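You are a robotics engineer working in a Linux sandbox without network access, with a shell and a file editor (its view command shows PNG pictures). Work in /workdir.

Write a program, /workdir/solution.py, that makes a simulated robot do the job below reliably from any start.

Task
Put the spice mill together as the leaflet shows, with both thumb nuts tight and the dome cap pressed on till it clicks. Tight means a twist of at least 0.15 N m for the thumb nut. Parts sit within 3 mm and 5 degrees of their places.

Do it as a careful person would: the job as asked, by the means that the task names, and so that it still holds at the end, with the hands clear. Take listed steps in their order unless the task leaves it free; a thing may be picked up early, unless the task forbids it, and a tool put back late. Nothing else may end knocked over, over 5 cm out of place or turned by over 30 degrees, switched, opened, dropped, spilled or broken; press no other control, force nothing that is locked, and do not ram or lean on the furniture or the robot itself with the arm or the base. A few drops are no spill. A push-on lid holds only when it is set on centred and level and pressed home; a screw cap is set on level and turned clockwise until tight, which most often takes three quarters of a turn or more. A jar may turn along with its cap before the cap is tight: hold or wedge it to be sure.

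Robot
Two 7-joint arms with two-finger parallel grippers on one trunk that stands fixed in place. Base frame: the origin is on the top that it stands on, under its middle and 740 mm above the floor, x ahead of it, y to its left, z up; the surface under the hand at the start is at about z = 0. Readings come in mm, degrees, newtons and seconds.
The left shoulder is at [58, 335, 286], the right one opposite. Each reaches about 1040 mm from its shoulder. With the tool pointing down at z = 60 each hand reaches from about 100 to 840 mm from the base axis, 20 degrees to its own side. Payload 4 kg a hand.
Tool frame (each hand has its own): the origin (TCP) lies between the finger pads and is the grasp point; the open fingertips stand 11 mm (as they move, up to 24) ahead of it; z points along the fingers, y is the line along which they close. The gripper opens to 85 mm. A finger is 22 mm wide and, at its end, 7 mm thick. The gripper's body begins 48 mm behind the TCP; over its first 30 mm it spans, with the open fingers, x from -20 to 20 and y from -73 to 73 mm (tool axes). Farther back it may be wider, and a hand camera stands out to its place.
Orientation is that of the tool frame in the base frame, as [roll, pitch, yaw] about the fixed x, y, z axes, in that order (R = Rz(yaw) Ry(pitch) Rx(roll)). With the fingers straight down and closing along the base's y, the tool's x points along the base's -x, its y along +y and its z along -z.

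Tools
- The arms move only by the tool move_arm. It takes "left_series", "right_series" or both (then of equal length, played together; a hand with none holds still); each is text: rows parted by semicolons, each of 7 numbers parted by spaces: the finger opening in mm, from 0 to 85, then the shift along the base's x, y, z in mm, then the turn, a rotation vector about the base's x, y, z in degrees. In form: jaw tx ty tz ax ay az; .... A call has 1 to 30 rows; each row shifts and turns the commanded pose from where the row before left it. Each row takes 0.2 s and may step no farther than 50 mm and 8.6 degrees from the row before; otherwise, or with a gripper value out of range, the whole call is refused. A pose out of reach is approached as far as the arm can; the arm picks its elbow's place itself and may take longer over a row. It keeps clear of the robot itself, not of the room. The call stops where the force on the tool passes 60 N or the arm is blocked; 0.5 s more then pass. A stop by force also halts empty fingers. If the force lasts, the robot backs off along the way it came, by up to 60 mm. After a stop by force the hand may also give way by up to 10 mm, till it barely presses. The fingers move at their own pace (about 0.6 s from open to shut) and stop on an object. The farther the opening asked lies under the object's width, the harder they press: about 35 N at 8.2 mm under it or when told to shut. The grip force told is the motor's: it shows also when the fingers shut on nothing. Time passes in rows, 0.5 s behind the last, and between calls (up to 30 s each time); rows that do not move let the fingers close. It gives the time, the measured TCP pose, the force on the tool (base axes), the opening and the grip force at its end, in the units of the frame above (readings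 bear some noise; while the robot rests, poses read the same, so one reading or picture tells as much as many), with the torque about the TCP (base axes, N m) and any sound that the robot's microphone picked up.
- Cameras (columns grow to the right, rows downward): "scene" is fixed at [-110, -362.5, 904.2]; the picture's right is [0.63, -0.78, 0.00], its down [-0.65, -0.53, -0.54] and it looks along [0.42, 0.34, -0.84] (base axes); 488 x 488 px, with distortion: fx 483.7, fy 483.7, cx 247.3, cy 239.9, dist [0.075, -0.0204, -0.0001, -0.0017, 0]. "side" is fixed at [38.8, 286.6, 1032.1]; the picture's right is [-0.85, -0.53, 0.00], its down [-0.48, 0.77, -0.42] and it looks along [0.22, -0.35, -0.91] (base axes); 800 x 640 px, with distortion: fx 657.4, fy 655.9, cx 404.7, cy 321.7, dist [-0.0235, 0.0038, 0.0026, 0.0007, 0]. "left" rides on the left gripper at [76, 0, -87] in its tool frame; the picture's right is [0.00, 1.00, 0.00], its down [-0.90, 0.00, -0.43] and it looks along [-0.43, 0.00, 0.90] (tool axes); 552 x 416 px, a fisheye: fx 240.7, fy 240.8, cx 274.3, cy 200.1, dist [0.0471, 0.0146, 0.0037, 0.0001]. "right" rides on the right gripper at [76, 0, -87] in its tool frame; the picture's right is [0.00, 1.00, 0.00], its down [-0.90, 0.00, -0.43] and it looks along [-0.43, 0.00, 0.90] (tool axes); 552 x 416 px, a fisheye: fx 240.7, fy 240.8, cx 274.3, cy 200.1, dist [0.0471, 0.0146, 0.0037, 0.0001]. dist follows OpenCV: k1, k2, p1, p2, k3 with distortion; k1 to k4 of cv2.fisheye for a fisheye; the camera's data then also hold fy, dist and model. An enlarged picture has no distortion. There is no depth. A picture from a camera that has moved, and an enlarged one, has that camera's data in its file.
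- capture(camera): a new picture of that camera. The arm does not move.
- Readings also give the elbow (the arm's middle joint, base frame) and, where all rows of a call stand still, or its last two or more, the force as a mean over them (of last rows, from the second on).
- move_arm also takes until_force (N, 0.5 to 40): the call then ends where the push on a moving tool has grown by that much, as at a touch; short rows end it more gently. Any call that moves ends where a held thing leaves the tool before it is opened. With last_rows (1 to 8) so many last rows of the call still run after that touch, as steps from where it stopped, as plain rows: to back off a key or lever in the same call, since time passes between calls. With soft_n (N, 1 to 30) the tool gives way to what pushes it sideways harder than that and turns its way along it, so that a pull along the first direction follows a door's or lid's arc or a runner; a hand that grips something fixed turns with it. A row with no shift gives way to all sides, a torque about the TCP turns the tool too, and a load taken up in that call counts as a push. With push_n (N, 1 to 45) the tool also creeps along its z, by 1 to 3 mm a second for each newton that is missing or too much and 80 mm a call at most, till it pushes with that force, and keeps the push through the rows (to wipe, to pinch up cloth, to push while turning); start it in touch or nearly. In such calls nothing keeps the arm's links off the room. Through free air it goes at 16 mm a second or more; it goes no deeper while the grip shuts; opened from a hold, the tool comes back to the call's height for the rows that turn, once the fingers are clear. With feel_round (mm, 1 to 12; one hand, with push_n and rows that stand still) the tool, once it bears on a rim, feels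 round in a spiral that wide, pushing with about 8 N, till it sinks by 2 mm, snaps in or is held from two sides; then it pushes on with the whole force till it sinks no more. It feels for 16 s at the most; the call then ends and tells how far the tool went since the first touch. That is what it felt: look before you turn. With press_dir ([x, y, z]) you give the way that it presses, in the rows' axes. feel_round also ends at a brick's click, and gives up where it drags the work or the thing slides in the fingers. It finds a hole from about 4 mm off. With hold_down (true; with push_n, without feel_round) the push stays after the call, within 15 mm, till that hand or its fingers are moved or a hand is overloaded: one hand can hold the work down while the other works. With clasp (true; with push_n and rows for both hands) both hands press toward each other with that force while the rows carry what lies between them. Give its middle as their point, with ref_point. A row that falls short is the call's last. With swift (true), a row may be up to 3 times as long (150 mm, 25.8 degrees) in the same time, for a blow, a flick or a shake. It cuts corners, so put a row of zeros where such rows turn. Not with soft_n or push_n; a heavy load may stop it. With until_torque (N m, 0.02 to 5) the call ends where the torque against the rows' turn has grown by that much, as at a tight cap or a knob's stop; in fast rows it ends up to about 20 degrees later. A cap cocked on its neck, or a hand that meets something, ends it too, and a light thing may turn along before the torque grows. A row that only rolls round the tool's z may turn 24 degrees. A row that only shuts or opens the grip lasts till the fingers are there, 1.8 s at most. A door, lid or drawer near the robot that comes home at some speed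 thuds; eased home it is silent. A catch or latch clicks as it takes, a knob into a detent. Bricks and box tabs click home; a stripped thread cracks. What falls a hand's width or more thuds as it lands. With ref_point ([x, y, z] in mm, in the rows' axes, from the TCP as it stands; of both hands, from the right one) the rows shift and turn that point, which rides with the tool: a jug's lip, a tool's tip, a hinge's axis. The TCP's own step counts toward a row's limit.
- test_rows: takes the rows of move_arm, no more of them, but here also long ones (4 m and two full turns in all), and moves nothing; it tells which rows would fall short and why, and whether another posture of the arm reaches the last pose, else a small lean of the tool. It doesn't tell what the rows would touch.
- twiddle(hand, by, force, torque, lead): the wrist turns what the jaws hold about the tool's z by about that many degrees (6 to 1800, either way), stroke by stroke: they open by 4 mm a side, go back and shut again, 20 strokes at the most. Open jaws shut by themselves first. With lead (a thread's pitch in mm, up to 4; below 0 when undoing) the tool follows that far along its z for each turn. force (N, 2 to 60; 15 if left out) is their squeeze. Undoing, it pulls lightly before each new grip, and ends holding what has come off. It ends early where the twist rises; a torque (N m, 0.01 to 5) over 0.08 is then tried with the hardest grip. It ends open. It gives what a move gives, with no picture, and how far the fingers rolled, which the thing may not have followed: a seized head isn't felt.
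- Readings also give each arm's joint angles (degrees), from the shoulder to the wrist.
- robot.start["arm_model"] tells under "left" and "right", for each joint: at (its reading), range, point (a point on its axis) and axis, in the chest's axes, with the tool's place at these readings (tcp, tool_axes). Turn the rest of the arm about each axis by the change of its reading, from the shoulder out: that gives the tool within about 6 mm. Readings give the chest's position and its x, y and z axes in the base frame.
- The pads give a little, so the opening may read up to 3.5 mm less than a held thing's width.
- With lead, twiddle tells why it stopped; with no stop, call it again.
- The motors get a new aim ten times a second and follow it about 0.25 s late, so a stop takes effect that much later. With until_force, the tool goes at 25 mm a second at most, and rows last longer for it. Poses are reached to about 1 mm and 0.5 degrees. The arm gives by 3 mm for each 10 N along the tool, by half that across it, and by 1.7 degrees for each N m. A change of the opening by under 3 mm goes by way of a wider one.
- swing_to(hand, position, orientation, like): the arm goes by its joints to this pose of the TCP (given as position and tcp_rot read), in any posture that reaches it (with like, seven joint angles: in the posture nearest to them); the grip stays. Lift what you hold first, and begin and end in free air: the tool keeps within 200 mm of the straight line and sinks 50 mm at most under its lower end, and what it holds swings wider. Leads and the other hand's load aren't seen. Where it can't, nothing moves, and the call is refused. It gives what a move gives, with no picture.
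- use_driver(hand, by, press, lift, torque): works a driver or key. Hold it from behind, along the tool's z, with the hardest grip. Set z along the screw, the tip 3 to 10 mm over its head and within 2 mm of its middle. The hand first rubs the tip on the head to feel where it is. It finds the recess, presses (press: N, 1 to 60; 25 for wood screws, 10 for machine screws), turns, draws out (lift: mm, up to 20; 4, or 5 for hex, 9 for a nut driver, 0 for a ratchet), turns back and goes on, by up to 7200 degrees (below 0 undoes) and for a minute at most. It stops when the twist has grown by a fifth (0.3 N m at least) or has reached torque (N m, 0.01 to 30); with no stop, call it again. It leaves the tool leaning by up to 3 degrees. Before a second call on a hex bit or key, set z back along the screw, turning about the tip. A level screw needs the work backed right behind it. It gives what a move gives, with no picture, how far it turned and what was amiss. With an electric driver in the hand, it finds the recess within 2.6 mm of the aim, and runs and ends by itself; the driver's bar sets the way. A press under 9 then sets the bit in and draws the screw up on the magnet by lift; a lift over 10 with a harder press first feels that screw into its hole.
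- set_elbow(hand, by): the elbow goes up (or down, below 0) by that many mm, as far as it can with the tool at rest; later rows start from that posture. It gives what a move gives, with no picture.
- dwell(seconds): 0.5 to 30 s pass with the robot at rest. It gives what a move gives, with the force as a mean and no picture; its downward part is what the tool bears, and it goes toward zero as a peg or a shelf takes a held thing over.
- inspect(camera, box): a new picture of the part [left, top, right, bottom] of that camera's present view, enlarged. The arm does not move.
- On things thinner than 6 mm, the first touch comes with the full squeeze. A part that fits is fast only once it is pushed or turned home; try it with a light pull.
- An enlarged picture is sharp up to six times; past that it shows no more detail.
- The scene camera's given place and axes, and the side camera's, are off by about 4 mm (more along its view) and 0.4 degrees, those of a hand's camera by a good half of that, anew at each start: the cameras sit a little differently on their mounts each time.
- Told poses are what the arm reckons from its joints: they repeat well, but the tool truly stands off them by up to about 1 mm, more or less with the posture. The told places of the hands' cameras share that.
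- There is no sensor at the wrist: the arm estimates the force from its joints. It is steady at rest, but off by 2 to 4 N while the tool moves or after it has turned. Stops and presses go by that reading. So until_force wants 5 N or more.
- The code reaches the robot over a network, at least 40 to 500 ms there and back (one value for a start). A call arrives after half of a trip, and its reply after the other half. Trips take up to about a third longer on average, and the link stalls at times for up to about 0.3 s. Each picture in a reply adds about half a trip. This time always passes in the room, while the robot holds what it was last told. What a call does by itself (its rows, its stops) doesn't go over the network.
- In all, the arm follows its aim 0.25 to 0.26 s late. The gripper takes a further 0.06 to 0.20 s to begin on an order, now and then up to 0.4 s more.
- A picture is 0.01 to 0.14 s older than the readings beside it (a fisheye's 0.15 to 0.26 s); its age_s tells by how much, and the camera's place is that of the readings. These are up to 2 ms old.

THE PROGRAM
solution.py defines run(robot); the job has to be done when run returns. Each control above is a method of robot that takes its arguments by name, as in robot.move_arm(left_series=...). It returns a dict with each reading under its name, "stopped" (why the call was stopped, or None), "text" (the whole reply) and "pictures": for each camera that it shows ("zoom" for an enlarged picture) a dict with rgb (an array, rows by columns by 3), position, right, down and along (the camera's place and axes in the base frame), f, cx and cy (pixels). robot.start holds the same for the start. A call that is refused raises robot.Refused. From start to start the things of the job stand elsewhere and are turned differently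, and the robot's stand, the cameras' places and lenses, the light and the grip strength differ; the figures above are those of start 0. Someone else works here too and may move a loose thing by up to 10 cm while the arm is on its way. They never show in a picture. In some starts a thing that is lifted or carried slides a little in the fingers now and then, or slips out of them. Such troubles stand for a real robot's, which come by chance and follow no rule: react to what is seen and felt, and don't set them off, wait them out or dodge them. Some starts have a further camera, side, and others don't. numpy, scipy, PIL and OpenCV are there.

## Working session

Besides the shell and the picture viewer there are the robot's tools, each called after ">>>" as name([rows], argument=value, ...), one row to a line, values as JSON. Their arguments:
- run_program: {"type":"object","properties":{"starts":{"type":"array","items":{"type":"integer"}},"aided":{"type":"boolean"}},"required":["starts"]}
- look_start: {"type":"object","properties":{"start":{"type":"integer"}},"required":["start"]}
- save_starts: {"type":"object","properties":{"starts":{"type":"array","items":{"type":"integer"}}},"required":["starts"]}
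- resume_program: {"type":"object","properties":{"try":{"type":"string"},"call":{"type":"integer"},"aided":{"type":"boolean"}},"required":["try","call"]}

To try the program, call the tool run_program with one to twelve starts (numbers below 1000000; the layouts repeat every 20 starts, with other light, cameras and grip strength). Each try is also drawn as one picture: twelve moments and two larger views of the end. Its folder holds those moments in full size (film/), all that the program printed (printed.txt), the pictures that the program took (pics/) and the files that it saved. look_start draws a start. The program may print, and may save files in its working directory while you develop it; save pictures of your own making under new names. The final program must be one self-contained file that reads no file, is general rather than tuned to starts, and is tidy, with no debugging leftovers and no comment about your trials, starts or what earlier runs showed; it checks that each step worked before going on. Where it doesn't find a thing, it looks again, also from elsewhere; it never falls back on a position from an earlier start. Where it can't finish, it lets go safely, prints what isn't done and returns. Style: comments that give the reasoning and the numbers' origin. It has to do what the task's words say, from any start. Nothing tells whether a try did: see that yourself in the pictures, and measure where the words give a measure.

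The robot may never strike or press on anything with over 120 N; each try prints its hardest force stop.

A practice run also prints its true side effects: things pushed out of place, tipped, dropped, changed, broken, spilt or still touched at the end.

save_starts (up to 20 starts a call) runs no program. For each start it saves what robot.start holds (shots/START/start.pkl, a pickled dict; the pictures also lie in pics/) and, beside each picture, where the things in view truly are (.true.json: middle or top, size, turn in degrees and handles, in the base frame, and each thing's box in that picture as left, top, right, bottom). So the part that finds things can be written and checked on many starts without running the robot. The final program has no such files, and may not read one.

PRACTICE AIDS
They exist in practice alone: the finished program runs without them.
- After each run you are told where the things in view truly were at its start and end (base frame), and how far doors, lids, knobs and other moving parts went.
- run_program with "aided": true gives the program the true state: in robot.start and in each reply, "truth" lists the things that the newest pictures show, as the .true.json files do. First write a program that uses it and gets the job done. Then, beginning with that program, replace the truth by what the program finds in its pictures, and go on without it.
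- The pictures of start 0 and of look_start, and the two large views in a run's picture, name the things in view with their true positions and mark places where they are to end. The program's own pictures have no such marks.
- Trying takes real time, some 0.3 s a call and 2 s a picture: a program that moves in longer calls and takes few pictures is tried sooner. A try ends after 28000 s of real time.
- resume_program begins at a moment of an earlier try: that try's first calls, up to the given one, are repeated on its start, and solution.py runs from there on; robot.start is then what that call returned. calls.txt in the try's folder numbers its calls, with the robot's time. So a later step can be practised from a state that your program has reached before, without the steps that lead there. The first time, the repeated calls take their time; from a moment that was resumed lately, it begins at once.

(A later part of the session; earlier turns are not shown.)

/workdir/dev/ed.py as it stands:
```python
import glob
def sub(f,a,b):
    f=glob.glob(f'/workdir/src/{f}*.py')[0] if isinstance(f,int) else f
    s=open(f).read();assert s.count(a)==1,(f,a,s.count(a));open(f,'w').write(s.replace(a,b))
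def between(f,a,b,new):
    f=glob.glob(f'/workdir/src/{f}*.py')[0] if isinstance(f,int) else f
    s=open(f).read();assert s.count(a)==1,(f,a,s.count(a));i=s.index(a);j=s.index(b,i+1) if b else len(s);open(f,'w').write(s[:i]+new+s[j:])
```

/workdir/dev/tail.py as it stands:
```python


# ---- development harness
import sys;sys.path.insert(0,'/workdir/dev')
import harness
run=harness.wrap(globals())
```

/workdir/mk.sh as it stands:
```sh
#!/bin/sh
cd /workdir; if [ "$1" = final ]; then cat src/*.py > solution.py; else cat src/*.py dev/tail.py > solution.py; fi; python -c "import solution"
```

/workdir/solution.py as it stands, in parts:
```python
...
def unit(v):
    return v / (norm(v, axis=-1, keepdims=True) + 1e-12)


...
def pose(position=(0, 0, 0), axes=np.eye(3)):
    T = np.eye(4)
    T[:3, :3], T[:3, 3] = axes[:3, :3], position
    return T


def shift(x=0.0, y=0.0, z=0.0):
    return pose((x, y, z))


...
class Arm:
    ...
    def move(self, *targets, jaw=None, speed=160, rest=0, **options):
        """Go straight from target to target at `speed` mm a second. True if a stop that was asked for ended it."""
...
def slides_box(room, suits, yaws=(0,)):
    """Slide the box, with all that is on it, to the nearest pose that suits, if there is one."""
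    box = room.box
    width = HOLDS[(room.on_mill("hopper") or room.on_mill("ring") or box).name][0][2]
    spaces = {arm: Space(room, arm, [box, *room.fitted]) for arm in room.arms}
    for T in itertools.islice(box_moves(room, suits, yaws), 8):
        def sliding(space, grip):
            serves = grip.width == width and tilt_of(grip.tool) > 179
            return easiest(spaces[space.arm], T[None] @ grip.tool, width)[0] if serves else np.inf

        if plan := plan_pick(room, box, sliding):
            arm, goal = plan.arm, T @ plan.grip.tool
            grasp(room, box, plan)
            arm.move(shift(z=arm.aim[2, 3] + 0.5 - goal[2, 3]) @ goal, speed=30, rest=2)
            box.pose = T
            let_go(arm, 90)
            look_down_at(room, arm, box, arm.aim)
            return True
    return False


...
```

```bash
cd /workdir; cat src/50_arm.py; sed -n 1,40p src/10_geom.py
```

```text
# ----------------------------------------------------------------------------
# One arm: its kinematics, its moves and its camera.
# ----------------------------------------------------------------------------

WRIST_TO_TCP = 309.5
SPANS = (262, 718)  # the elbow's range puts the wrist 245 to 735 mm from the shoulder
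TALLEST = 175.0  # mm; no loose thing stands higher than the finished mill
CRUISE = TALLEST + 35  # the TCP's height for an empty hand on its way
TOUCH = 6.0  # N; the force estimate is off by up to 4 N while the arm moves


class Setback(Exception):
    """Something didn't go as planned; the step is begun again from what can be seen."""


def downward(x, y, z, yaw=0.0):
    """The tool pointing straight down, its camera side toward `yaw`."""
    return shift(x, y, z) @ turn(z=yaw) @ turn(x=180)


def yaw_of(tools):
    """The `yaw` of tool poses, once they are leant back to point straight down."""
    return np.degrees(np.arctan2(tools[..., 1, 0] + tools[..., 0, 1], tools[..., 0, 0] - tools[..., 1, 1]))


class Link:
    """The robot's controls. The job takes some 500 calls; after three times as many it is given up."""

    def __init__(self, robot):
        self.robot, self.calls_left = robot, 1500

    def __call__(self, control, **arguments):
        self.calls_left -= 1
        if self.calls_left < 0:
            raise Setback("it takes too long")
        try:
            return getattr(self.robot, control)(**arguments)
        except self.robot.Refused as refusal:
            raise Setback(f"{control} was refused: {refusal}") from refusal


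class Arm:
    def __init__(self, link, side, last_seen):
        self.link, self.side, self.last_seen, start = link, side, last_seen, link.robot.start
        model = start["arm_model"][side]
        chest = pose(start["chest position"], np.array(start["chest axes"]).T)
        self.joint_points = apply(chest, model["point"])
        self.joint_axes = unit(np.array(model["axis"]) @ chest[:3, :3].T)
        self.joint_zero, self.limits = np.array(model["at"]), np.array(model["range"])
        self.limits[4] = -125, 125  # rolled further, the forearm may come out of a move with the wrist flipped
        self.tool_zero = chest @ pose(model["tcp"], Rotation.from_matrix(np.array(model["tool_axes"]).T).as_matrix())
        self.heard_click = self.cornered = False
        self.read(start)
        self.aim, self.jaw = self.tool.copy(), self.opening
        self.lens = start["pictures"][side]
        self.mount = inverse(self.tool) @ camera_pose(self.lens)
        self.table_tone = None
        self.load = None
        self.shoulder = np.r_[self.joint_points[0, :2], chest[2, 3]]
        self.sense = np.sign(self.joint_axes[0, 2])  # the two arms' roll joints count opposite ways
        self.set_home(370, 0, 330)

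    def set_home(self, ahead, aside, height):
        """Home is where the arm waits: ahead of the shoulder, with the elbow up and every roll joint in mid range."""
        azimuth = heading((ahead, aside))
        self.home = downward(self.shoulder[0] + ahead, self.shoulder[1] + aside, height, azimuth)
        self.home_joints = self.follow(np.array([self.sense * azimuth, 10, 0, 90, 0, 80, 0]), self.home)

    def read(self, reply):
        self.tool = pose(reply[self.side + "_position"],
                         Rotation.from_euler("xyz", reply[self.side + "_tcp_rot"], degrees=True).as_matrix())
        self.joints = np.array(reply[self.side + "_joint angles"])
        self.width = reply[self.side + "_grip_width"]
        self.opening = int(np.clip(round(self.width), 0, OPEN))

    def call(self, control, **arguments):
        reply = self.link(control, **arguments)
        self.read(reply)
        self.heard_click |= "snap" in reply["text"]
        return reply

    def forward(self, joints):
        """The tool's pose, and a point and an axis for each joint."""
        R, t, points, axes = np.eye(3), np.zeros(3), np.empty((7, 3)), np.empty((7, 3))
        for k, angle in enumerate(joints - self.joint_zero):
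            points[k], axes[k] = R @ self.joint_points[k] + t, R @ self.joint_axes[k]
            Q = rotation(axes[k] * angle)
            R, t = Q @ R, Q @ (t - points[k]) + points[k]
        return pose(t, R) @ self.tool_zero, points, axes

    def follow(self, joints, target):
        """The joints at a nearby pose. Like the robot's own controller, this takes the least joint motion."""
        for _ in range(8):
            tool, points, axes = self.forward(joints)
            move, spin = step_between(tool, target)
            if norm(move) < 1 and norm(spin) < 0.3:
                return joints
            jacobian = np.vstack([np.cross(axes, tool[:3, 3] - points).T / 1000, axes.T])
            error = np.r_[move / 1000, np.radians(spin)]
            joints = joints + np.degrees(jacobian.T @ np.linalg.solve(jacobian @ jacobian.T + 1e-6 * np.eye(6), error))
        return None

    def links(self, joints):
        """Points along the upper arm, the forearm and the hand."""
        tool, points, _ = self.forward(joints)
        knots = [self.shoulder, points[3], apply(tool, -WRIST_TO_TCP * Z), apply(tool, -120 * Z)]
        return np.vstack([np.linspace(a, b, 8) for a, b in zip(knots, knots[1:])])

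    def span(self, tools):
        """From the shoulder to the wrist, for an array of tool poses."""
        return tools[..., :3, 3] - WRIST_TO_TCP * tools[..., :3, 2] - self.shoulder

    def strain(self, tools):
        """A cost for an array of tool poses: small for an easy posture, infinite for one out of reach."""
        span = self.span(tools)
        length = norm(span, axis=-1)
        tilt = np.degrees(np.arccos(np.clip(-tools[..., 2, 2], -1, 1)))
        roll = np.abs(wrap(yaw_of(tools) - np.degrees(np.arctan2(span[..., 1], span[..., 0]))))
        cost = (tilt / 12) ** 2 + (roll / 80) ** 2 + ((length - 480) / 190) ** 4
        return np.where((length > SPANS[0]) & (length < SPANS[1] - 15) & (tilt < 58) & (roll < 150), cost, np.inf)

    def move(self, *targets, jaw=None, speed=160, rest=0, **options):
        """Go straight from target to target at `speed` mm a second. True if a stop that was asked for ended it."""
        self.jaw = self.jaw if jaw is None else jaw
        poses = [self.aim]
        for target in targets or [self.aim]:
            poses += poses_between(poses[-1], target, speed * 0.2, 8.4)
        poses += poses[-1:] * rest
        for k in range(0, len(poses) - 1, 30):
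            some = poses[k:k + 31]
            rows = [np.r_[self.jaw, np.concatenate(step_between(a, b))] for a, b in zip(some, some[1:])]
            series = "; ".join(" ".join(f"{value:.3f}" for value in row) for row in rows)
            reply = self.call("move_arm", **{self.side + "_series": series}, **options)
            stopped, self.cornered = reply["stopped"], "out of reach" in reply["text"]
            self.aim = self.tool.copy() if stopped or self.cornered else some[-1]
            if self.load and self.width < max(1.5, self.load.width - 7):
                name, self.load = self.load.name, None
                self.last_seen[name] = self.tool[:3, 3] * (1, 1, 0)
                raise Setback(f"the {name} slipped out of the fingers")
            if stopped and "as was asked" in stopped:
                return True
            if stopped or self.cornered:
                raise Setback(f"the {self.side} arm didn't get there: {stopped or 'out of reach'}")
        return False

    def creep(self, target, jaw=None):
        """Go to a pose in free air, feeling the way in case something has been put there."""
        if self.move(target, jaw=jaw, speed=40, rest=1, until_force=2 * TOUCH):
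            raise Setback(f"the {self.side} hand met something on its way")

    @property
    def is_home(self):
        return norm(self.aim - self.home) < 0.01 and np.abs(self.joints - self.home_joints).max() < 45

    def swings_home(self):
        """Go home by the joints if there is a way, which also undoes the twist that the arm gathers."""
        with contextlib.suppress(Setback):
            self.call("swing_to", hand=self.side, position=self.home[:3, 3].tolist(),
                      orientation=[180, 0, float(yaw_of(self.home))], like=self.home_joints.tolist())
        self.aim = (self.home if norm(self.tool - self.home) < 5 else self.tool).copy()
        return self.is_home

    def twiddle(self, degrees, **options):
        """Turn what is between the fingers clockwise. Gives how far they went till the torque came, if it did."""
        reply = self.call("twiddle", hand=self.side, by=degrees, **options)
        self.aim, self.jaw = self.tool.copy(), self.opening
        return reply["fingers rolled"] if "rose to the torque" in reply["text"] else np.inf

    def zoom(self, points):
        """An enlarged picture that holds the points. Under 92 pixels a box shows no more detail."""
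        pixels = project(self.lens, self.tool @ self.mount, points)
        size = np.array(np.shape(self.lens["rgb"])[1::-1])
        half = min(max(np.ptp(pixels, axis=0).max() / 2, 46), size.min() / 2)
        middle = np.clip((pixels.min(0) + pixels.max(0)) / 2, half, size - half)
        box = [int(round(v)) for v in (*(middle - half), *(middle + half))]
        return self.link("inspect", camera=self.side, box=box)["pictures"]["zoom"]

    def calibrate(self):
        """The camera sits some millimetres off its told place; the finger pads in its view tell by how much."""
        sights = []
        for opening, strips in PAD_STRIPS.items():
            self.move(jaw=opening, rest=3)
            sights.append((View(self.zoom(apply(self.tool, 1.3 * strips.hull)), self.mount), strips))
        T, found = np.eye(4), 0.0
        for start in (shift(x, y) for x in (0, -3, 3) for y in (0, -2.5, 2.5)):
            T, found = max((T, found), fit(sights, start, self.mount, [3, 3, 4, 0.3, 0.3, 0.3], 3), key=second)
        self.mount = inverse(fit(sights, T, self.mount, [9, 9, 9, 0.6, 0.6, 0.6], 1)[0]) @ self.mount


"""Put the spice mill together in the leaflet's order, with two arms and their hand cameras.

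Each part has a model of its shape, and is found by laying that model's outline on enlarged pictures. The fits have
about half a millimetre of play, so each part is looked at again just before it is gripped, in the fingers, and on its
seat; the box is looked at before each fitting. The arms work in turn, one always waiting high up at its side.
Whatever goes wrong raises a Setback: the hands are then emptied, and the step begins again from what can be seen.
"""

import collections
import contextlib
import functools
import itertools
import math
import operator

import cv2
import numpy as np
from scipy import ndimage
from scipy.spatial import ConvexHull
from scipy.spatial.distance import cdist
from scipy.spatial.transform import Rotation

# ----------------------------------------------------------------------------
# Poses. Lengths are in mm and angles in degrees; a pose is a 4 x 4 matrix.
# ----------------------------------------------------------------------------

X, Y, Z = np.eye(3)
norm = np.linalg.norm
first, second = operator.itemgetter(0), operator.itemgetter(1)


def unit(v):
    return v / (norm(v, axis=-1, keepdims=True) + 1e-12)


def wrap(angle, period=360.0):
    return (angle + period / 2) % period - period / 2


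def heading(v):
```

```bash
cd /workdir/dev; python - <<'E'
from ed import *
sub(85,"""            arm.move(shift(z=arm.aim[2, 3] + 0.5 - goal[2, 3]) @ goal, speed=30, rest=2)
""","""            goal[2, 3] = arm.aim[2, 3] + 0.5
            # A ring or hopper that serves as the handle leads the box by its play; coming back centres it again.
            arm.move(pose(1.5 * unit((goal - arm.aim)[:3, 3])) @ goal, goal, speed=30, rest=2)
""")
E
cd /workdir; : > dev/mode.txt; tail -c 60 src/80_plan.py | od -c | tail -5; ./mk.sh final; awk 'length>120' solution.py; grep -n -B3 -A1 "^# -----" solution.py | grep -v "^--" | head -120; cp solution.py dev/final_044.py; wc solution.py; python -m pyflakes solution.py
```

```text
0000000       p   o   s   e   s   _   b   e   t   w   e   e   n   (   b
0000020   o   x   .   p   o   s   e   ,       T   ,       1   0   ,    
0000040   8   )   )   )   :  \n                                        
0000060           y   i   e   l   d       T  \n  \n  \n
0000074
20-from scipy.spatial.distance import cdist
21-from scipy.spatial.transform import Rotation
22-
23:# ----------------------------------------------------------------------------
24-# Poses. Lengths are in mm and angles in degrees; a pose is a 4 x 4 matrix.
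25:# ----------------------------------------------------------------------------
26-
103-    return [pose(A[:3, 3] + move * k / n, rotation(spin * k / n) @ A[:3, :3]) for k in range(1, n + 1)]
104-
105-
106:# ----------------------------------------------------------------------------
107-# Shapes. One model of a thing serves for finding it and for keeping clear of it.
108:# ----------------------------------------------------------------------------
109-
267-        return edges[~self.hides(edges[:, :3], eye)]
268-
269-
270:# ----------------------------------------------------------------------------
271-# The mill's parts and the gripper. All sizes are measured on enlarged pictures.
272-# Each part's origin is in its underside, on the axis by which it is fitted.
273:# ----------------------------------------------------------------------------
274-
397-PAD_STRIPS = {0: pad_strips((0.92, 5.65), (-13.0, 20.75)), OPEN: pad_strips((44.24, 49.37), (-26.0, 7.85))}
398-
399-
400:# ----------------------------------------------------------------------------
401-# Pictures, and fitting shapes to them.
402:# ----------------------------------------------------------------------------
403-
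670-    return max(found, key=first)
671-
672-
673:# ----------------------------------------------------------------------------
674-# One arm: its kinematics, its moves and its camera.
675:# ----------------------------------------------------------------------------
676-
859-        self.mount = inverse(fit(sights, T, self.mount, [9, 9, 9, 0.6, 0.6, 0.6], 1)[0]) @ self.mount
860-
861-
862:# ----------------------------------------------------------------------------
863-# The table: what is known to be where, and how to get about between it.
864:# ----------------------------------------------------------------------------
865-
1078-    return None
1079-
1080-
1081:# ----------------------------------------------------------------------------
1082-# Finding things: wide pictures tell where the table isn't bare, enlarged ones what lies there.
1083:# ----------------------------------------------------------------------------
1084-
1274-    raise Setback("the box is nowhere to be seen")
1275-
1276-
1277:# ----------------------------------------------------------------------------
1278-# Planning: where to grip a part, and where the hand has room to put it.
1279:# ----------------------------------------------------------------------------
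1280-
1449-            yield T
1450-
1451-
1452:# ----------------------------------------------------------------------------
1453-# Taking parts and putting them down.
1454:# ----------------------------------------------------------------------------
1455-
1679-    raise Setback(f"the {name} can't be gripped so that it goes onto the mill")
1680-
1681-
1682:# ----------------------------------------------------------------------------
1683-# The job, in the leaflet's order.
1684:# ----------------------------------------------------------------------------
1685-
  2025  13211 101296 solution.py
python3.13: No module named pyflakes
```

>>> run_program(starts=[1000,1104,1208,1309,1410,1514,1616,1718,1811,1912,2013,2107])

```text
start 1000: the program ran to its end; ended at 1297 s after 448 calls; force stops 0; side effects: none; picture: runs/044_start1000/film.png
truly, at the start (base frame, mm): wooden mill box middle [262.0, 78.0, 62.0], turned 2.0 degrees; little mill drawer middle [218.0, -286.0, 18.0], turned 75.0 degrees; grinding ring middle [407.0, 9.0, 10.0], turned -85.0 degrees; grinding spindle middle [347.0, 276.0, 54.0], turned 31.0 degrees; brass hopper middle [237.0, 269.0, 22.0], turned 103.0 degrees; bearing bridge middle [269.0, 397.0, 5.0], turned 127.0 degrees; steel collar middle [309.0, -108.0, 11.0], turned 176.0 degrees; mill crank middle [3.0, -130.0, 19.0], turned -142.0 degrees; thumb nut middle [196.0, -145.0, 7.0], turned -150.0 degrees; thumb nut middle [348.0, -186.0, 7.0], turned -176.0 degrees; dome cap middle [345.0, -242.0, 9.0], turned -140.0 degrees; leaflet middle [579.0, 40.0, 133.0], turned -90.0 degrees; spindle holder middle [340.0, 200.0, 8.0], turned -90.0 degrees
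truly, at the end (base frame, mm): wooden mill box middle [262.0, 78.0, 62.0], turned 1.0 degrees; little mill drawer middle [263.0, 58.0, 30.0], turned 1.0 degrees; grinding ring middle [262.0, 78.0, 62.0], turned -89.0 degrees; grinding spindle middle [263.0, 78.0, 101.0], turned 1.0 degrees; brass hopper middle [262.0, 78.0, 82.0], turned 75.0 degrees; bearing bridge middle [263.0, 78.0, 109.0], turned -179.0 degrees; steel collar middle [264.0, 78.0, 125.0], turned -142.0 degrees; mill crank middle [299.0, 79.0, 154.0], turned 1.0 degrees; thumb nut middle [304.0, 79.0, 121.0], turned -144.0 degrees; thumb nut middle [220.0, 77.0, 121.0], turned 160.0 degrees; dome cap middle [265.0, 78.0, 155.0], turned -83.0 degrees
The mill is put together.

start 1104: the program ran to its end; ended at 1386 s after 518 calls; force stops 0; side effects: none; picture: runs/044_start1104/film.png
truly, at the start (base frame, mm): wooden mill box middle [335.0, 0.0, 62.0], turned -86.0 degrees; little mill drawer middle [198.0, -143.0, 18.0], turned 133.0 degrees; grinding ring middle [393.0, 228.0, 10.0], turned 175.0 degrees; grinding spindle middle [286.0, 104.0, 15.0], turned -178.0 degrees; brass hopper middle [121.0, 48.0, 22.0], turned -7.0 degrees; bearing bridge middle [359.0, 280.0, 5.0], turned -178.0 degrees; steel collar middle [194.0, -15.0, 11.0], turned 29.0 degrees; mill crank middle [363.0, -176.0, 19.0], turned 24.0 degrees; thumb nut middle [437.0, -28.0, 7.0], turned 94.0 degrees; thumb nut middle [235.0, -325.0, 7.0], turned 18.0 degrees; dome cap middle [375.0, -122.0, 9.0], turned 180.0 degrees; spindle holder middle [262.0, 190.0, 8.0], turned -86.0 degrees; leaflet middle [579.0, -10.0, 133.0], turned -90.0 degrees
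truly, at the end (base frame, mm): wooden mill box middle [341.0, -36.0, 62.0], turned -70.0 degrees; little mill drawer middle [322.0, -42.0, 30.0], turned -70.0 degrees; grinding ring middle [341.0, -36.0, 62.0], turned 175.0 degrees; grinding spindle middle [340.0, -36.0, 100.0], turned -161.0 degrees; brass hopper middle [341.0, -36.0, 82.0], turned -1.0 degrees; bearing bridge middle [341.0, -36.0, 109.0], turned -70.0 degrees; steel collar middle [341.0, -36.0, 125.0], turned 45.0 degrees; mill crank middle [352.0, -69.0, 154.0], turned -71.0 degrees; thumb nut middle [326.0, 4.0, 121.0], turned 113.0 degrees; thumb nut middle [355.0, -75.0, 121.0], turned -14.0 degrees; dome cap middle [341.0, -37.0, 155.0], turned -94.0 degrees
Trying to put the drawer in: the drawer catches on the box.
Trying to put the drawer in: the box wasn't between the fingers.
Trying to fit the bridge: the bridge isn't where it was.
The mill is put together.

start 1208: the program ran to its end; ended at 1693 s after 625 calls; force stops 0; side effects: none; picture: runs/044_start1208/film.png
truly, at the start (base frame, mm): wooden mill box middle [301.0, -29.0, 62.0], turned 95.0 degrees; little mill drawer middle [120.0, -23.0, 18.0], turned -48.0 degrees; grinding ring middle [75.0, 115.0, 10.0], turned -86.0 degrees; grinding spindle middle [422.0, 142.0, 54.0], turned -77.0 degrees; brass hopper middle [227.0, 307.0, 22.0], turned -31.0 degrees; bearing bridge middle [413.0, 312.0, 5.0], turned 27.0 degrees; steel collar middle [392.0, -140.0, 11.0], turned 72.0 degrees; mill crank middle [229.0, 105.0, 19.0], turned -32.0 degrees; thumb nut middle [445.0, -163.0, 7.0], turned -102.0 degrees; thumb nut middle [243.0, -146.0, 7.0], turned -127.0 degrees; dome cap middle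 [309.0, -424.0, 9.0], turned 80.0 degrees; leaflet middle [579.0, 40.0, 133.0], turned -90.0 degrees; spindle holder middle [340.0, 200.0, 8.0], turned -90.0 degrees
truly, at the end (base frame, mm): wooden mill box middle [300.0, -31.0, 62.0], turned 81.0 degrees; little mill drawer middle [320.0, -34.0, 30.0], turned 81.0 degrees; grinding ring middle [301.0, -31.0, 62.0], turned -114.0 degrees; grinding spindle middle [300.0, -31.0, 100.0], turned -99.0 degrees; brass hopper middle [301.0, -31.0, 82.0], turned -65.0 degrees; bearing bridge middle [300.0, -32.0, 109.0], turned -99.0 degrees; steel collar middle [300.0, -31.0, 125.0], turned 87.0 degrees; mill crank middle [306.0, 3.0, 154.0], turned 81.0 degrees; thumb nut middle [307.0, 10.0, 121.0], turned -156.0 degrees; thumb nut middle [294.0, -73.0, 121.0], turned -174.0 degrees; dome cap middle [301.0, -31.0, 155.0], turned -179.0 degrees
Trying to fit the crank: the crank doesn't go onto its seat.
Trying to fit the crank: the crank doesn't go onto its seat.
The mill is put together.

start 1309: the program ran to its end; ended at 1202 s after 381 calls; force stops 0; side effects: none; picture: runs/044_start1309/film.png
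truly, at the start (base frame, mm): wooden mill box middle [403.0, -64.0, 62.0], turned 65.0 degrees; little mill drawer middle [168.0, -140.0, 18.0], turned -9.0 degrees; grinding ring middle [254.0, 143.0, 10.0], turned -74.0 degrees; grinding spindle middle [339.0, 83.0, 54.0], turned 2.0 degrees; brass hopper middle [289.0, 295.0, 22.0], turned 17.0 degrees; bearing bridge middle [517.0, 252.0, 5.0], turned -115.0 degrees; steel collar middle [257.0, -147.0, 11.0], turned -74.0 degrees; mill crank middle [224.0, 2.0, 19.0], turned -86.0 degrees; thumb nut middle [301.0, -255.0, 7.0], turned 16.0 degrees; thumb nut middle [546.0, -361.0, 7.0], turned 144.0 degrees; dome cap middle [193.0, -266.0, 9.0], turned 12.0 degrees; spindle holder middle [390.0, 150.0, 8.0], turned -90.0 degrees; leaflet middle [608.0, -33.0, 133.0], turned -93.0 degrees
truly, at the end (base frame, mm): wooden mill box middle [357.0, -63.0, 62.0], turned 33.0 degrees; little mill drawer middle [368.0, -80.0, 30.0], turned 33.0 degrees; grinding ring middle [357.0, -64.0, 62.0], turned -100.0 degrees; grinding spindle middle [357.0, -63.0, 100.0], turned -57.0 degrees; brass hopper middle [356.0, -64.0, 82.0], turned -5.0 degrees; bearing bridge middle [357.0, -64.0, 109.0], turned 33.0 degrees; steel collar middle [357.0, -64.0, 125.0], turned 28.0 degrees; mill crank middle [386.0, -44.0, 154.0], turned 33.0 degrees; thumb nut middle [322.0, -87.0, 121.0], turned -68.0 degrees; thumb nut middle [392.0, -40.0, 121.0], turned 166.0 degrees; dome cap middle [357.0, -63.0, 155.0], turned 30.0 degrees
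The mill is put together.

start 1410: the program ran to its end; ended at 1234 s after 433 calls; force stops 0; side effects: none; picture: runs/044_start1410/film.png
truly, at the start (base frame, mm): wooden mill box middle [341.0, -2.0, 62.0], turned -13.0 degrees; little mill drawer middle [203.0, -13.0, 18.0], turned -179.0 degrees; grinding ring middle [357.0, 139.0, 10.0], turned 177.0 degrees; grinding spindle middle [479.0, 419.0, 54.0], turned -6.0 degrees; brass hopper middle [165.0, 90.0, 22.0], turned -79.0 degrees; bearing bridge middle [171.0, 301.0, 5.0], turned -169.0 degrees; steel collar middle [298.0, -194.0, 11.0], turned 46.0 degrees; mill crank middle [111.0, -219.0, 19.0], turned 155.0 degrees; thumb nut middle [201.0, -193.0, 7.0], turned 106.0 degrees; thumb nut middle [273.0, -245.0, 7.0], turned -67.0 degrees; dome cap middle [370.0, -122.0, 9.0], turned 86.0 degrees; leaflet middle [564.0, 101.0, 133.0], turned -87.0 degrees; spindle holder middle [340.0, 250.0, 8.0], turned -90.0 degrees
truly, at the end (base frame, mm): wooden mill box middle [338.0, -5.0, 62.0], turned -33.0 degrees; little mill drawer middle [329.0, -22.0, 30.0], turned -33.0 degrees; grinding ring middle [339.0, -5.0, 62.0], turned 134.0 degrees; grinding spindle middle [338.0, -6.0, 100.0], turned -33.0 degrees; brass hopper middle [339.0, -5.0, 82.0], turned -141.0 degrees; bearing bridge middle [338.0, -5.0, 109.0], turned 147.0 degrees; steel collar middle [338.0, -5.0, 125.0], turned 64.0 degrees; mill crank middle [367.0, -24.0, 154.0], turned -33.0 degrees; thumb nut middle [303.0, 18.0, 121.0], turned 65.0 degrees; thumb nut middle [374.0, -28.0, 121.0], turned -65.0 degrees; dome cap middle [339.0, -6.0, 155.0], turned 123.0 degrees
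Trying to fit the bridge: the bridge slipped out of the fingers.
The mill is put together.

start 1514: the program ran to its end; ended at 1108 s after 386 calls; force stops 0; side effects: none; picture: runs/044_start1514/film.png
truly, at the start (base frame, mm): wooden mill box middle [347.0, -22.0, 62.0], turned -106.0 degrees; little mill drawer middle [194.0, -304.0, 18.0], turned 164.0 degrees; grinding ring middle [431.0, 333.0, 10.0], turned -158.0 degrees; grinding spindle middle [222.0, 226.0, 54.0], turned -176.0 degrees; brass hopper middle [229.0, 315.0, 22.0], turned -168.0 degrees; bearing bridge middle [440.0, 203.0, 5.0], turned 109.0 degrees; steel collar middle [99.0, -87.0, 11.0], turned -16.0 degrees; mill crank middle [361.0, -326.0, 19.0], turned 124.0 degrees; thumb nut middle [225.0, -91.0, 7.0], turned 1.0 degrees; thumb nut middle [336.0, -164.0, 7.0], turned -30.0 degrees; dome cap middle [50.0, -95.0, 9.0], turned 130.0 degrees; leaflet middle [567.0, -83.0, 133.0], turned -91.0 degrees; spindle holder middle [340.0, 150.0, 8.0], turned -90.0 degrees
truly, at the end (base frame, mm): wooden mill box middle [346.0, -22.0, 62.0], turned -106.0 degrees; little mill drawer middle [328.0, -17.0, 30.0], turned -106.0 degrees; grinding ring middle [347.0, -22.0, 62.0], turned 131.0 degrees; grinding spindle middle [346.0, -21.0, 100.0], turned 163.0 degrees; brass hopper middle [347.0, -22.0, 82.0], turned 151.0 degrees; bearing bridge middle [347.0, -21.0, 109.0], turned 74.0 degrees; steel collar middle [346.0, -21.0, 125.0], turned -8.0 degrees; mill crank middle [336.0, -54.0, 154.0], turned -107.0 degrees; thumb nut middle [358.0, 19.0, 121.0], turned -14.0 degrees; thumb nut middle [335.0, -62.0, 121.0], turned -100.0 degrees; dome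 cap middle [346.0, -22.0, 155.0], turned 104.0 degrees
The mill is put together.

start 1616: the program ran to its end; ended at 1182 s after 417 calls; force stops 0; side effects: none; picture: runs/044_start1616/film.png
truly, at the start (base frame, mm): wooden mill box middle [362.0, 80.0, 62.0], turned 149.0 degrees; little mill drawer middle [418.0, -177.0, 18.0], turned 1.0 degrees; grinding ring middle [203.0, 219.0, 10.0], turned -152.0 degrees; grinding spindle middle [472.0, 312.0, 54.0], turned -169.0 degrees; brass hopper middle [232.0, 466.0, 22.0], turned -132.0 degrees; bearing bridge middle [296.0, 319.0, 5.0], turned 104.0 degrees; steel collar middle [203.0, -286.0, 11.0], turned -180.0 degrees; mill crank middle [257.0, -236.0, 19.0], turned 171.0 degrees; thumb nut middle [428.0, -290.0, 7.0], turned 129.0 degrees; thumb nut middle [117.0, -141.0, 7.0], turned 163.0 degrees; dome cap middle [332.0, -316.0, 9.0], turned 80.0 degrees; leaflet middle [616.0, 84.0, 133.0], turned -90.0 degrees; spindle holder middle [390.0, 250.0, 8.0], turned -90.0 degrees
truly, at the end (base frame, mm): wooden mill box middle [361.0, 69.0, 62.0], turned 140.0 degrees; little mill drawer middle [372.0, 84.0, 30.0], turned 140.0 degrees; grinding ring middle [361.0, 69.0, 62.0], turned -113.0 degrees; grinding spindle middle [360.0, 68.0, 100.0], turned 139.0 degrees; brass hopper middle [361.0, 69.0, 82.0], turned 144.0 degrees; bearing bridge middle [361.0, 68.0, 109.0], turned 140.0 degrees; steel collar middle [361.0, 68.0, 125.0], turned -145.0 degrees; mill crank middle [334.0, 91.0, 154.0], turned 139.0 degrees; thumb nut middle [393.0, 42.0, 121.0], turned 112.0 degrees; thumb nut middle [328.0, 96.0, 121.0], turned 175.0 degrees; dome cap middle [360.0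, 68.0, 155.0], turned 110.0 degrees; spindle holder middle [390.0, 250.0, 8.0], turned -90.0 degrees
Trying to put the second thumb nut on: the nut isn't where it was.
The mill is put together.

start 1718: the program ran to its end; ended at 1579 s after 472 calls; force stops 0; side effects: none; picture: runs/044_start1718/film.png
truly, at the start (base frame, mm): wooden mill box middle [377.0, 104.0, 62.0], turned -90.0 degrees; little mill drawer middle [145.0, -178.0, 18.0], turned -108.0 degrees; grinding ring middle [288.0, 302.0, 10.0], turned 0.0 degrees; grinding spindle middle [384.0, 208.0, 54.0], turned -108.0 degrees; brass hopper middle [252.0, 221.0, 22.0], turned -117.0 degrees; bearing bridge middle [523.0, 443.0, 5.0], turned -28.0 degrees; steel collar middle [477.0, 110.0, 11.0], turned -148.0 degrees; mill crank middle [170.0, -2.0, 19.0], turned -165.0 degrees; thumb nut middle [127.0, -64.0, 7.0], turned -172.0 degrees; thumb nut middle [338.0, -213.0, 7.0], turned -101.0 degrees; dome cap middle [457.0, 1.0, 9.0], turned 125.0 degrees; leaflet middle [616.0, 109.0, 133.0], turned -88.0 degrees; spindle holder middle [390.0, 300.0, 8.0], turned -90.0 degrees
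truly, at the end (base frame, mm): wooden mill box middle [377.0, 104.0, 62.0], turned -90.0 degrees; little mill drawer middle [358.0, 104.0, 30.0], turned -90.0 degrees; grinding ring middle [377.0, 105.0, 62.0], turned -6.0 degrees; grinding spindle middle [377.0, 105.0, 100.0], turned -79.0 degrees; brass hopper middle [377.0, 106.0, 82.0], turned -142.0 degrees; bearing bridge middle [376.0, 105.0, 109.0], turned -89.0 degrees; steel collar middle [445.0, 78.0, 13.0], turned 80.0 degrees; mill crank middle [217.0, -73.0, 19.0], turned -105.0 degrees; thumb nut middle [377.0, 62.0, 121.0], turned 165.0 degrees; thumb nut middle [377.0, 146.0, 121.0], turned -124.0 degrees; dome cap middle [457.0, 1.0, 9.0], turned 125.0 degrees; spindle holder middle [390.0, 300.0, 8.0], turned -90.0 degrees
Trying to fit the collar: the collar slipped out of the fingers.
Trying to fit the collar: the collar was in the fingers' way.
Trying to fit the collar: the collar isn't where it was.
Trying to fit the collar: the collar isn't where it was.
Trying to fit the collar: the collar was in the fingers' way.
Trying to fit the collar: the collar isn't where it was.
Trying to fit the collar: the collar isn't where it was.
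Trying to fit the collar: the collar wasn't between the fingers.
Trying to fit the collar: the right arm didn't get there: stopped in row 1 (right hand): the held thing left the tool; the commanded pose is now the measured one.
Trying to fit the collar: the collar was in the fingers' way.
Not done: fit the collar, fit the crank, put the dome cap on, press the dome cap home

start 1811: the program ran to its end; ended at 1444 s after 548 calls; force stops 0; side effects: none; picture: runs/044_start1811/film.png
truly, at the start (base frame, mm): wooden mill box middle [380.0, 2.0, 62.0], turned -83.0 degrees; little mill drawer middle [355.0, -217.0, 18.0], turned 166.0 degrees; grinding ring middle [142.0, 291.0, 10.0], turned -1.0 degrees; grinding spindle middle [384.0, 297.0, 54.0], turned -172.0 degrees; brass hopper middle [292.0, 381.0, 22.0], turned 68.0 degrees; bearing bridge middle [464.0, 303.0, 5.0], turned -109.0 degrees; steel collar middle [470.0, -224.0, 11.0], turned -12.0 degrees; mill crank middle [206.0, -259.0, 19.0], turned 75.0 degrees; thumb nut middle [475.0, 21.0, 7.0], turned -80.0 degrees; thumb nut middle [220.0, 54.0, 7.0], turned 100.0 degrees; dome cap middle [154.0, -32.0, 9.0], turned -149.0 degrees; spindle holder middle [390.0, 200.0, 8.0], turned -90.0 degrees; leaflet middle [629.0, 40.0, 133.0], turned -90.0 degrees
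truly, at the end (base frame, mm): wooden mill box middle [381.0, 2.0, 62.0], turned -84.0 degrees; little mill drawer middle [361.0, 0.0, 30.0], turned -84.0 degrees; grinding ring middle [380.0, 2.0, 62.0], turned 20.0 degrees; grinding spindle middle [381.0, 2.0, 100.0], turned 97.0 degrees; brass hopper middle [381.0, 3.0, 82.0], turned -4.0 degrees; bearing bridge middle [380.0, 2.0, 109.0], turned 96.0 degrees; steel collar middle [381.0, 2.0, 125.0], turned 30.0 degrees; mill crank middle [385.0, -32.0, 154.0], turned -83.0 degrees; thumb nut middle [385.0, -40.0, 121.0], turned -177.0 degrees; thumb nut middle [376.0, 44.0, 121.0], turned 48.0 degrees; dome cap middle [381.0, 1.0, 155.0], turned -162.0 degrees
Trying to fit the hopper: the hopper slipped out of the fingers.
Trying to fit the crank: the crank slipped out of the fingers.
Trying to fit the crank: the crank doesn't go onto its seat.
The mill is put together.

start 1912: the program ran to its end; ended at 1258 s after 428 calls; force stops 0; side effects: none; picture: runs/044_start1912/film.png
truly, at the start (base frame, mm): wooden mill box middle [368.0, 28.0, 62.0], turned -90.0 degrees; little mill drawer middle [181.0, 35.0, 18.0], turned -160.0 degrees; grinding ring middle [247.0, 368.0, 10.0], turned -101.0 degrees; grinding spindle middle [141.0, 164.0, 54.0], turned 44.0 degrees; brass hopper middle [436.0, 306.0, 22.0], turned 108.0 degrees; bearing bridge middle [242.0, 138.0, 5.0], turned -14.0 degrees; steel collar middle [266.0, -90.0, 11.0], turned 165.0 degrees; mill crank middle [469.0, 79.0, 19.0], turned -89.0 degrees; thumb nut middle [183.0, -314.0, 7.0], turned -175.0 degrees; thumb nut middle [375.0, -274.0, 7.0], turned -57.0 degrees; dome cap middle [316.0, -319.0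, 9.0], turned 127.0 degrees; spindle holder middle [390.0, 200.0, 8.0], turned -90.0 degrees; leaflet middle [625.0, 53.0, 133.0], turned -90.0 degrees
truly, at the end (base frame, mm): wooden mill box middle [370.0, 27.0, 62.0], turned -90.0 degrees; little mill drawer middle [350.0, 28.0, 30.0], turned -90.0 degrees; grinding ring middle [370.0, 27.0, 62.0], turned -105.0 degrees; grinding spindle middle [369.0, 27.0, 100.0], turned 0.0 degrees; brass hopper middle [370.0, 26.0, 82.0], turned 68.0 degrees; bearing bridge middle [369.0, 28.0, 109.0], turned 90.0 degrees; steel collar middle [370.0, 27.0, 125.0], turned 165.0 degrees; mill crank middle [369.0, -8.0, 154.0], turned -90.0 degrees; thumb nut middle [370.0, -15.0, 121.0], turned 99.0 degrees; thumb nut middle [370.0, 69.0, 121.0], turned -51.0 degrees; dome cap middle [369.0, 26.0, 155.0], turned 102.0 degrees
The mill is put together.

start 2013: the program ran to its end; ended at 1396 s after 457 calls; force stops 0; side effects: none; picture: runs/044_start2013/film.png
truly, at the start (base frame, mm): wooden mill box middle [404.0, 132.0, 62.0], turned 15.0 degrees; little mill drawer middle [352.0, -45.0, 18.0], turned 110.0 degrees; grinding ring middle [477.0, 250.0, 10.0], turned -147.0 degrees; grinding spindle middle [210.0, 262.0, 54.0], turned 25.0 degrees; brass hopper middle [261.0, 335.0, 22.0], turned 83.0 degrees; bearing bridge middle [386.0, 334.0, 5.0], turned 179.0 degrees; steel collar middle [337.0, -160.0, 11.0], turned -154.0 degrees; mill crank middle [434.0, -201.0, 19.0], turned 30.0 degrees; thumb nut middle [197.0, -144.0, 7.0], turned -79.0 degrees; thumb nut middle [62.0, -238.0, 7.0], turned -85.0 degrees; dome cap middle [323.0, -268.0, 9.0], turned -19.0 degrees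; spindle holder middle [390.0, 250.0, 8.0], turned -90.0 degrees; leaflet middle [626.0, 93.0, 133.0], turned -90.0 degrees
truly, at the end (base frame, mm): wooden mill box middle [400.0, 133.0, 62.0], turned 12.0 degrees; little mill drawer middle [403.0, 114.0, 30.0], turned 12.0 degrees; grinding ring middle [399.0, 134.0, 62.0], turned -156.0 degrees; grinding spindle middle [399.0, 134.0, 100.0], turned 11.0 degrees; brass hopper middle [400.0, 135.0, 82.0], turned 55.0 degrees; bearing bridge middle [399.0, 134.0, 109.0], turned -168.0 degrees; steel collar middle [399.0, 134.0, 125.0], turned -131.0 degrees; mill crank middle [433.0, 140.0, 154.0], turned 10.0 degrees; thumb nut middle [359.0, 124.0, 121.0], turned -98.0 degrees; thumb nut middle [441.0, 142.0, 121.0], turned 7.0 degrees; dome cap middle [400.0, 134.0, 155.0], turned 45.0 degrees; spindle holder middle [390.0, 250.0, 8.0], turned -90.0 degrees
Trying to put the drawer in: the drawer isn't where it was.
Trying to put the drawer in: the drawer slipped out of the fingers.
Trying to fit the grinding ring: the ring slipped out of the fingers.
Trying to put the second thumb nut on: the nut slipped out of the fingers.
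The mill is put together.

start 2107: the program ran to its end; ended at 1206 s after 395 calls; force stops 0; side effects: none; picture: runs/044_start2107/film.png
truly, at the start (base frame, mm): wooden mill box middle [297.0, 27.0, 62.0], turned 8.0 degrees; little mill drawer middle [291.0, -133.0, 18.0], turned -88.0 degrees; grinding ring middle [117.0, 224.0, 10.0], turned -24.0 degrees; grinding spindle middle [242.0, 134.0, 54.0], turned 151.0 degrees; brass hopper middle [265.0, 252.0, 22.0], turned 76.0 degrees; bearing bridge middle [534.0, 270.0, 5.0], turned -156.0 degrees; steel collar middle [408.0, -71.0, 11.0], turned 77.0 degrees; mill crank middle [451.0, -146.0, 19.0], turned -121.0 degrees; thumb nut middle [431.0, -424.0, 7.0], turned 111.0 degrees; thumb nut middle [317.0, -235.0, 7.0], turned 154.0 degrees; dome cap middle [224.0, -229.0, 9.0], turned 95.0 degrees; leaflet middle [608.0, -24.0, 133.0], turned -87.0 degrees; spindle holder middle [390.0, 150.0, 8.0], turned -90.0 degrees
truly, at the end (base frame, mm): wooden mill box middle [298.0, 26.0, 62.0], turned 8.0 degrees; little mill drawer middle [301.0, 7.0, 30.0], turned 8.0 degrees; grinding ring middle [297.0, 27.0, 62.0], turned 143.0 degrees; grinding spindle middle [297.0, 27.0, 100.0], turned 99.0 degrees; brass hopper middle [297.0, 27.0, 82.0], turned 60.0 degrees; bearing bridge middle [297.0, 27.0, 109.0], turned -171.0 degrees; steel collar middle [297.0, 27.0, 125.0], turned 80.0 degrees; mill crank middle [331.0, 32.0, 154.0], turned 9.0 degrees; thumb nut middle [339.0, 32.0, 121.0], turned 139.0 degrees; thumb nut middle [256.0, 20.0, 121.0], turned 143.0 degrees; dome cap middle [298.0, 27.0, 155.0], turned -172.0 degrees
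The mill is put together.
```

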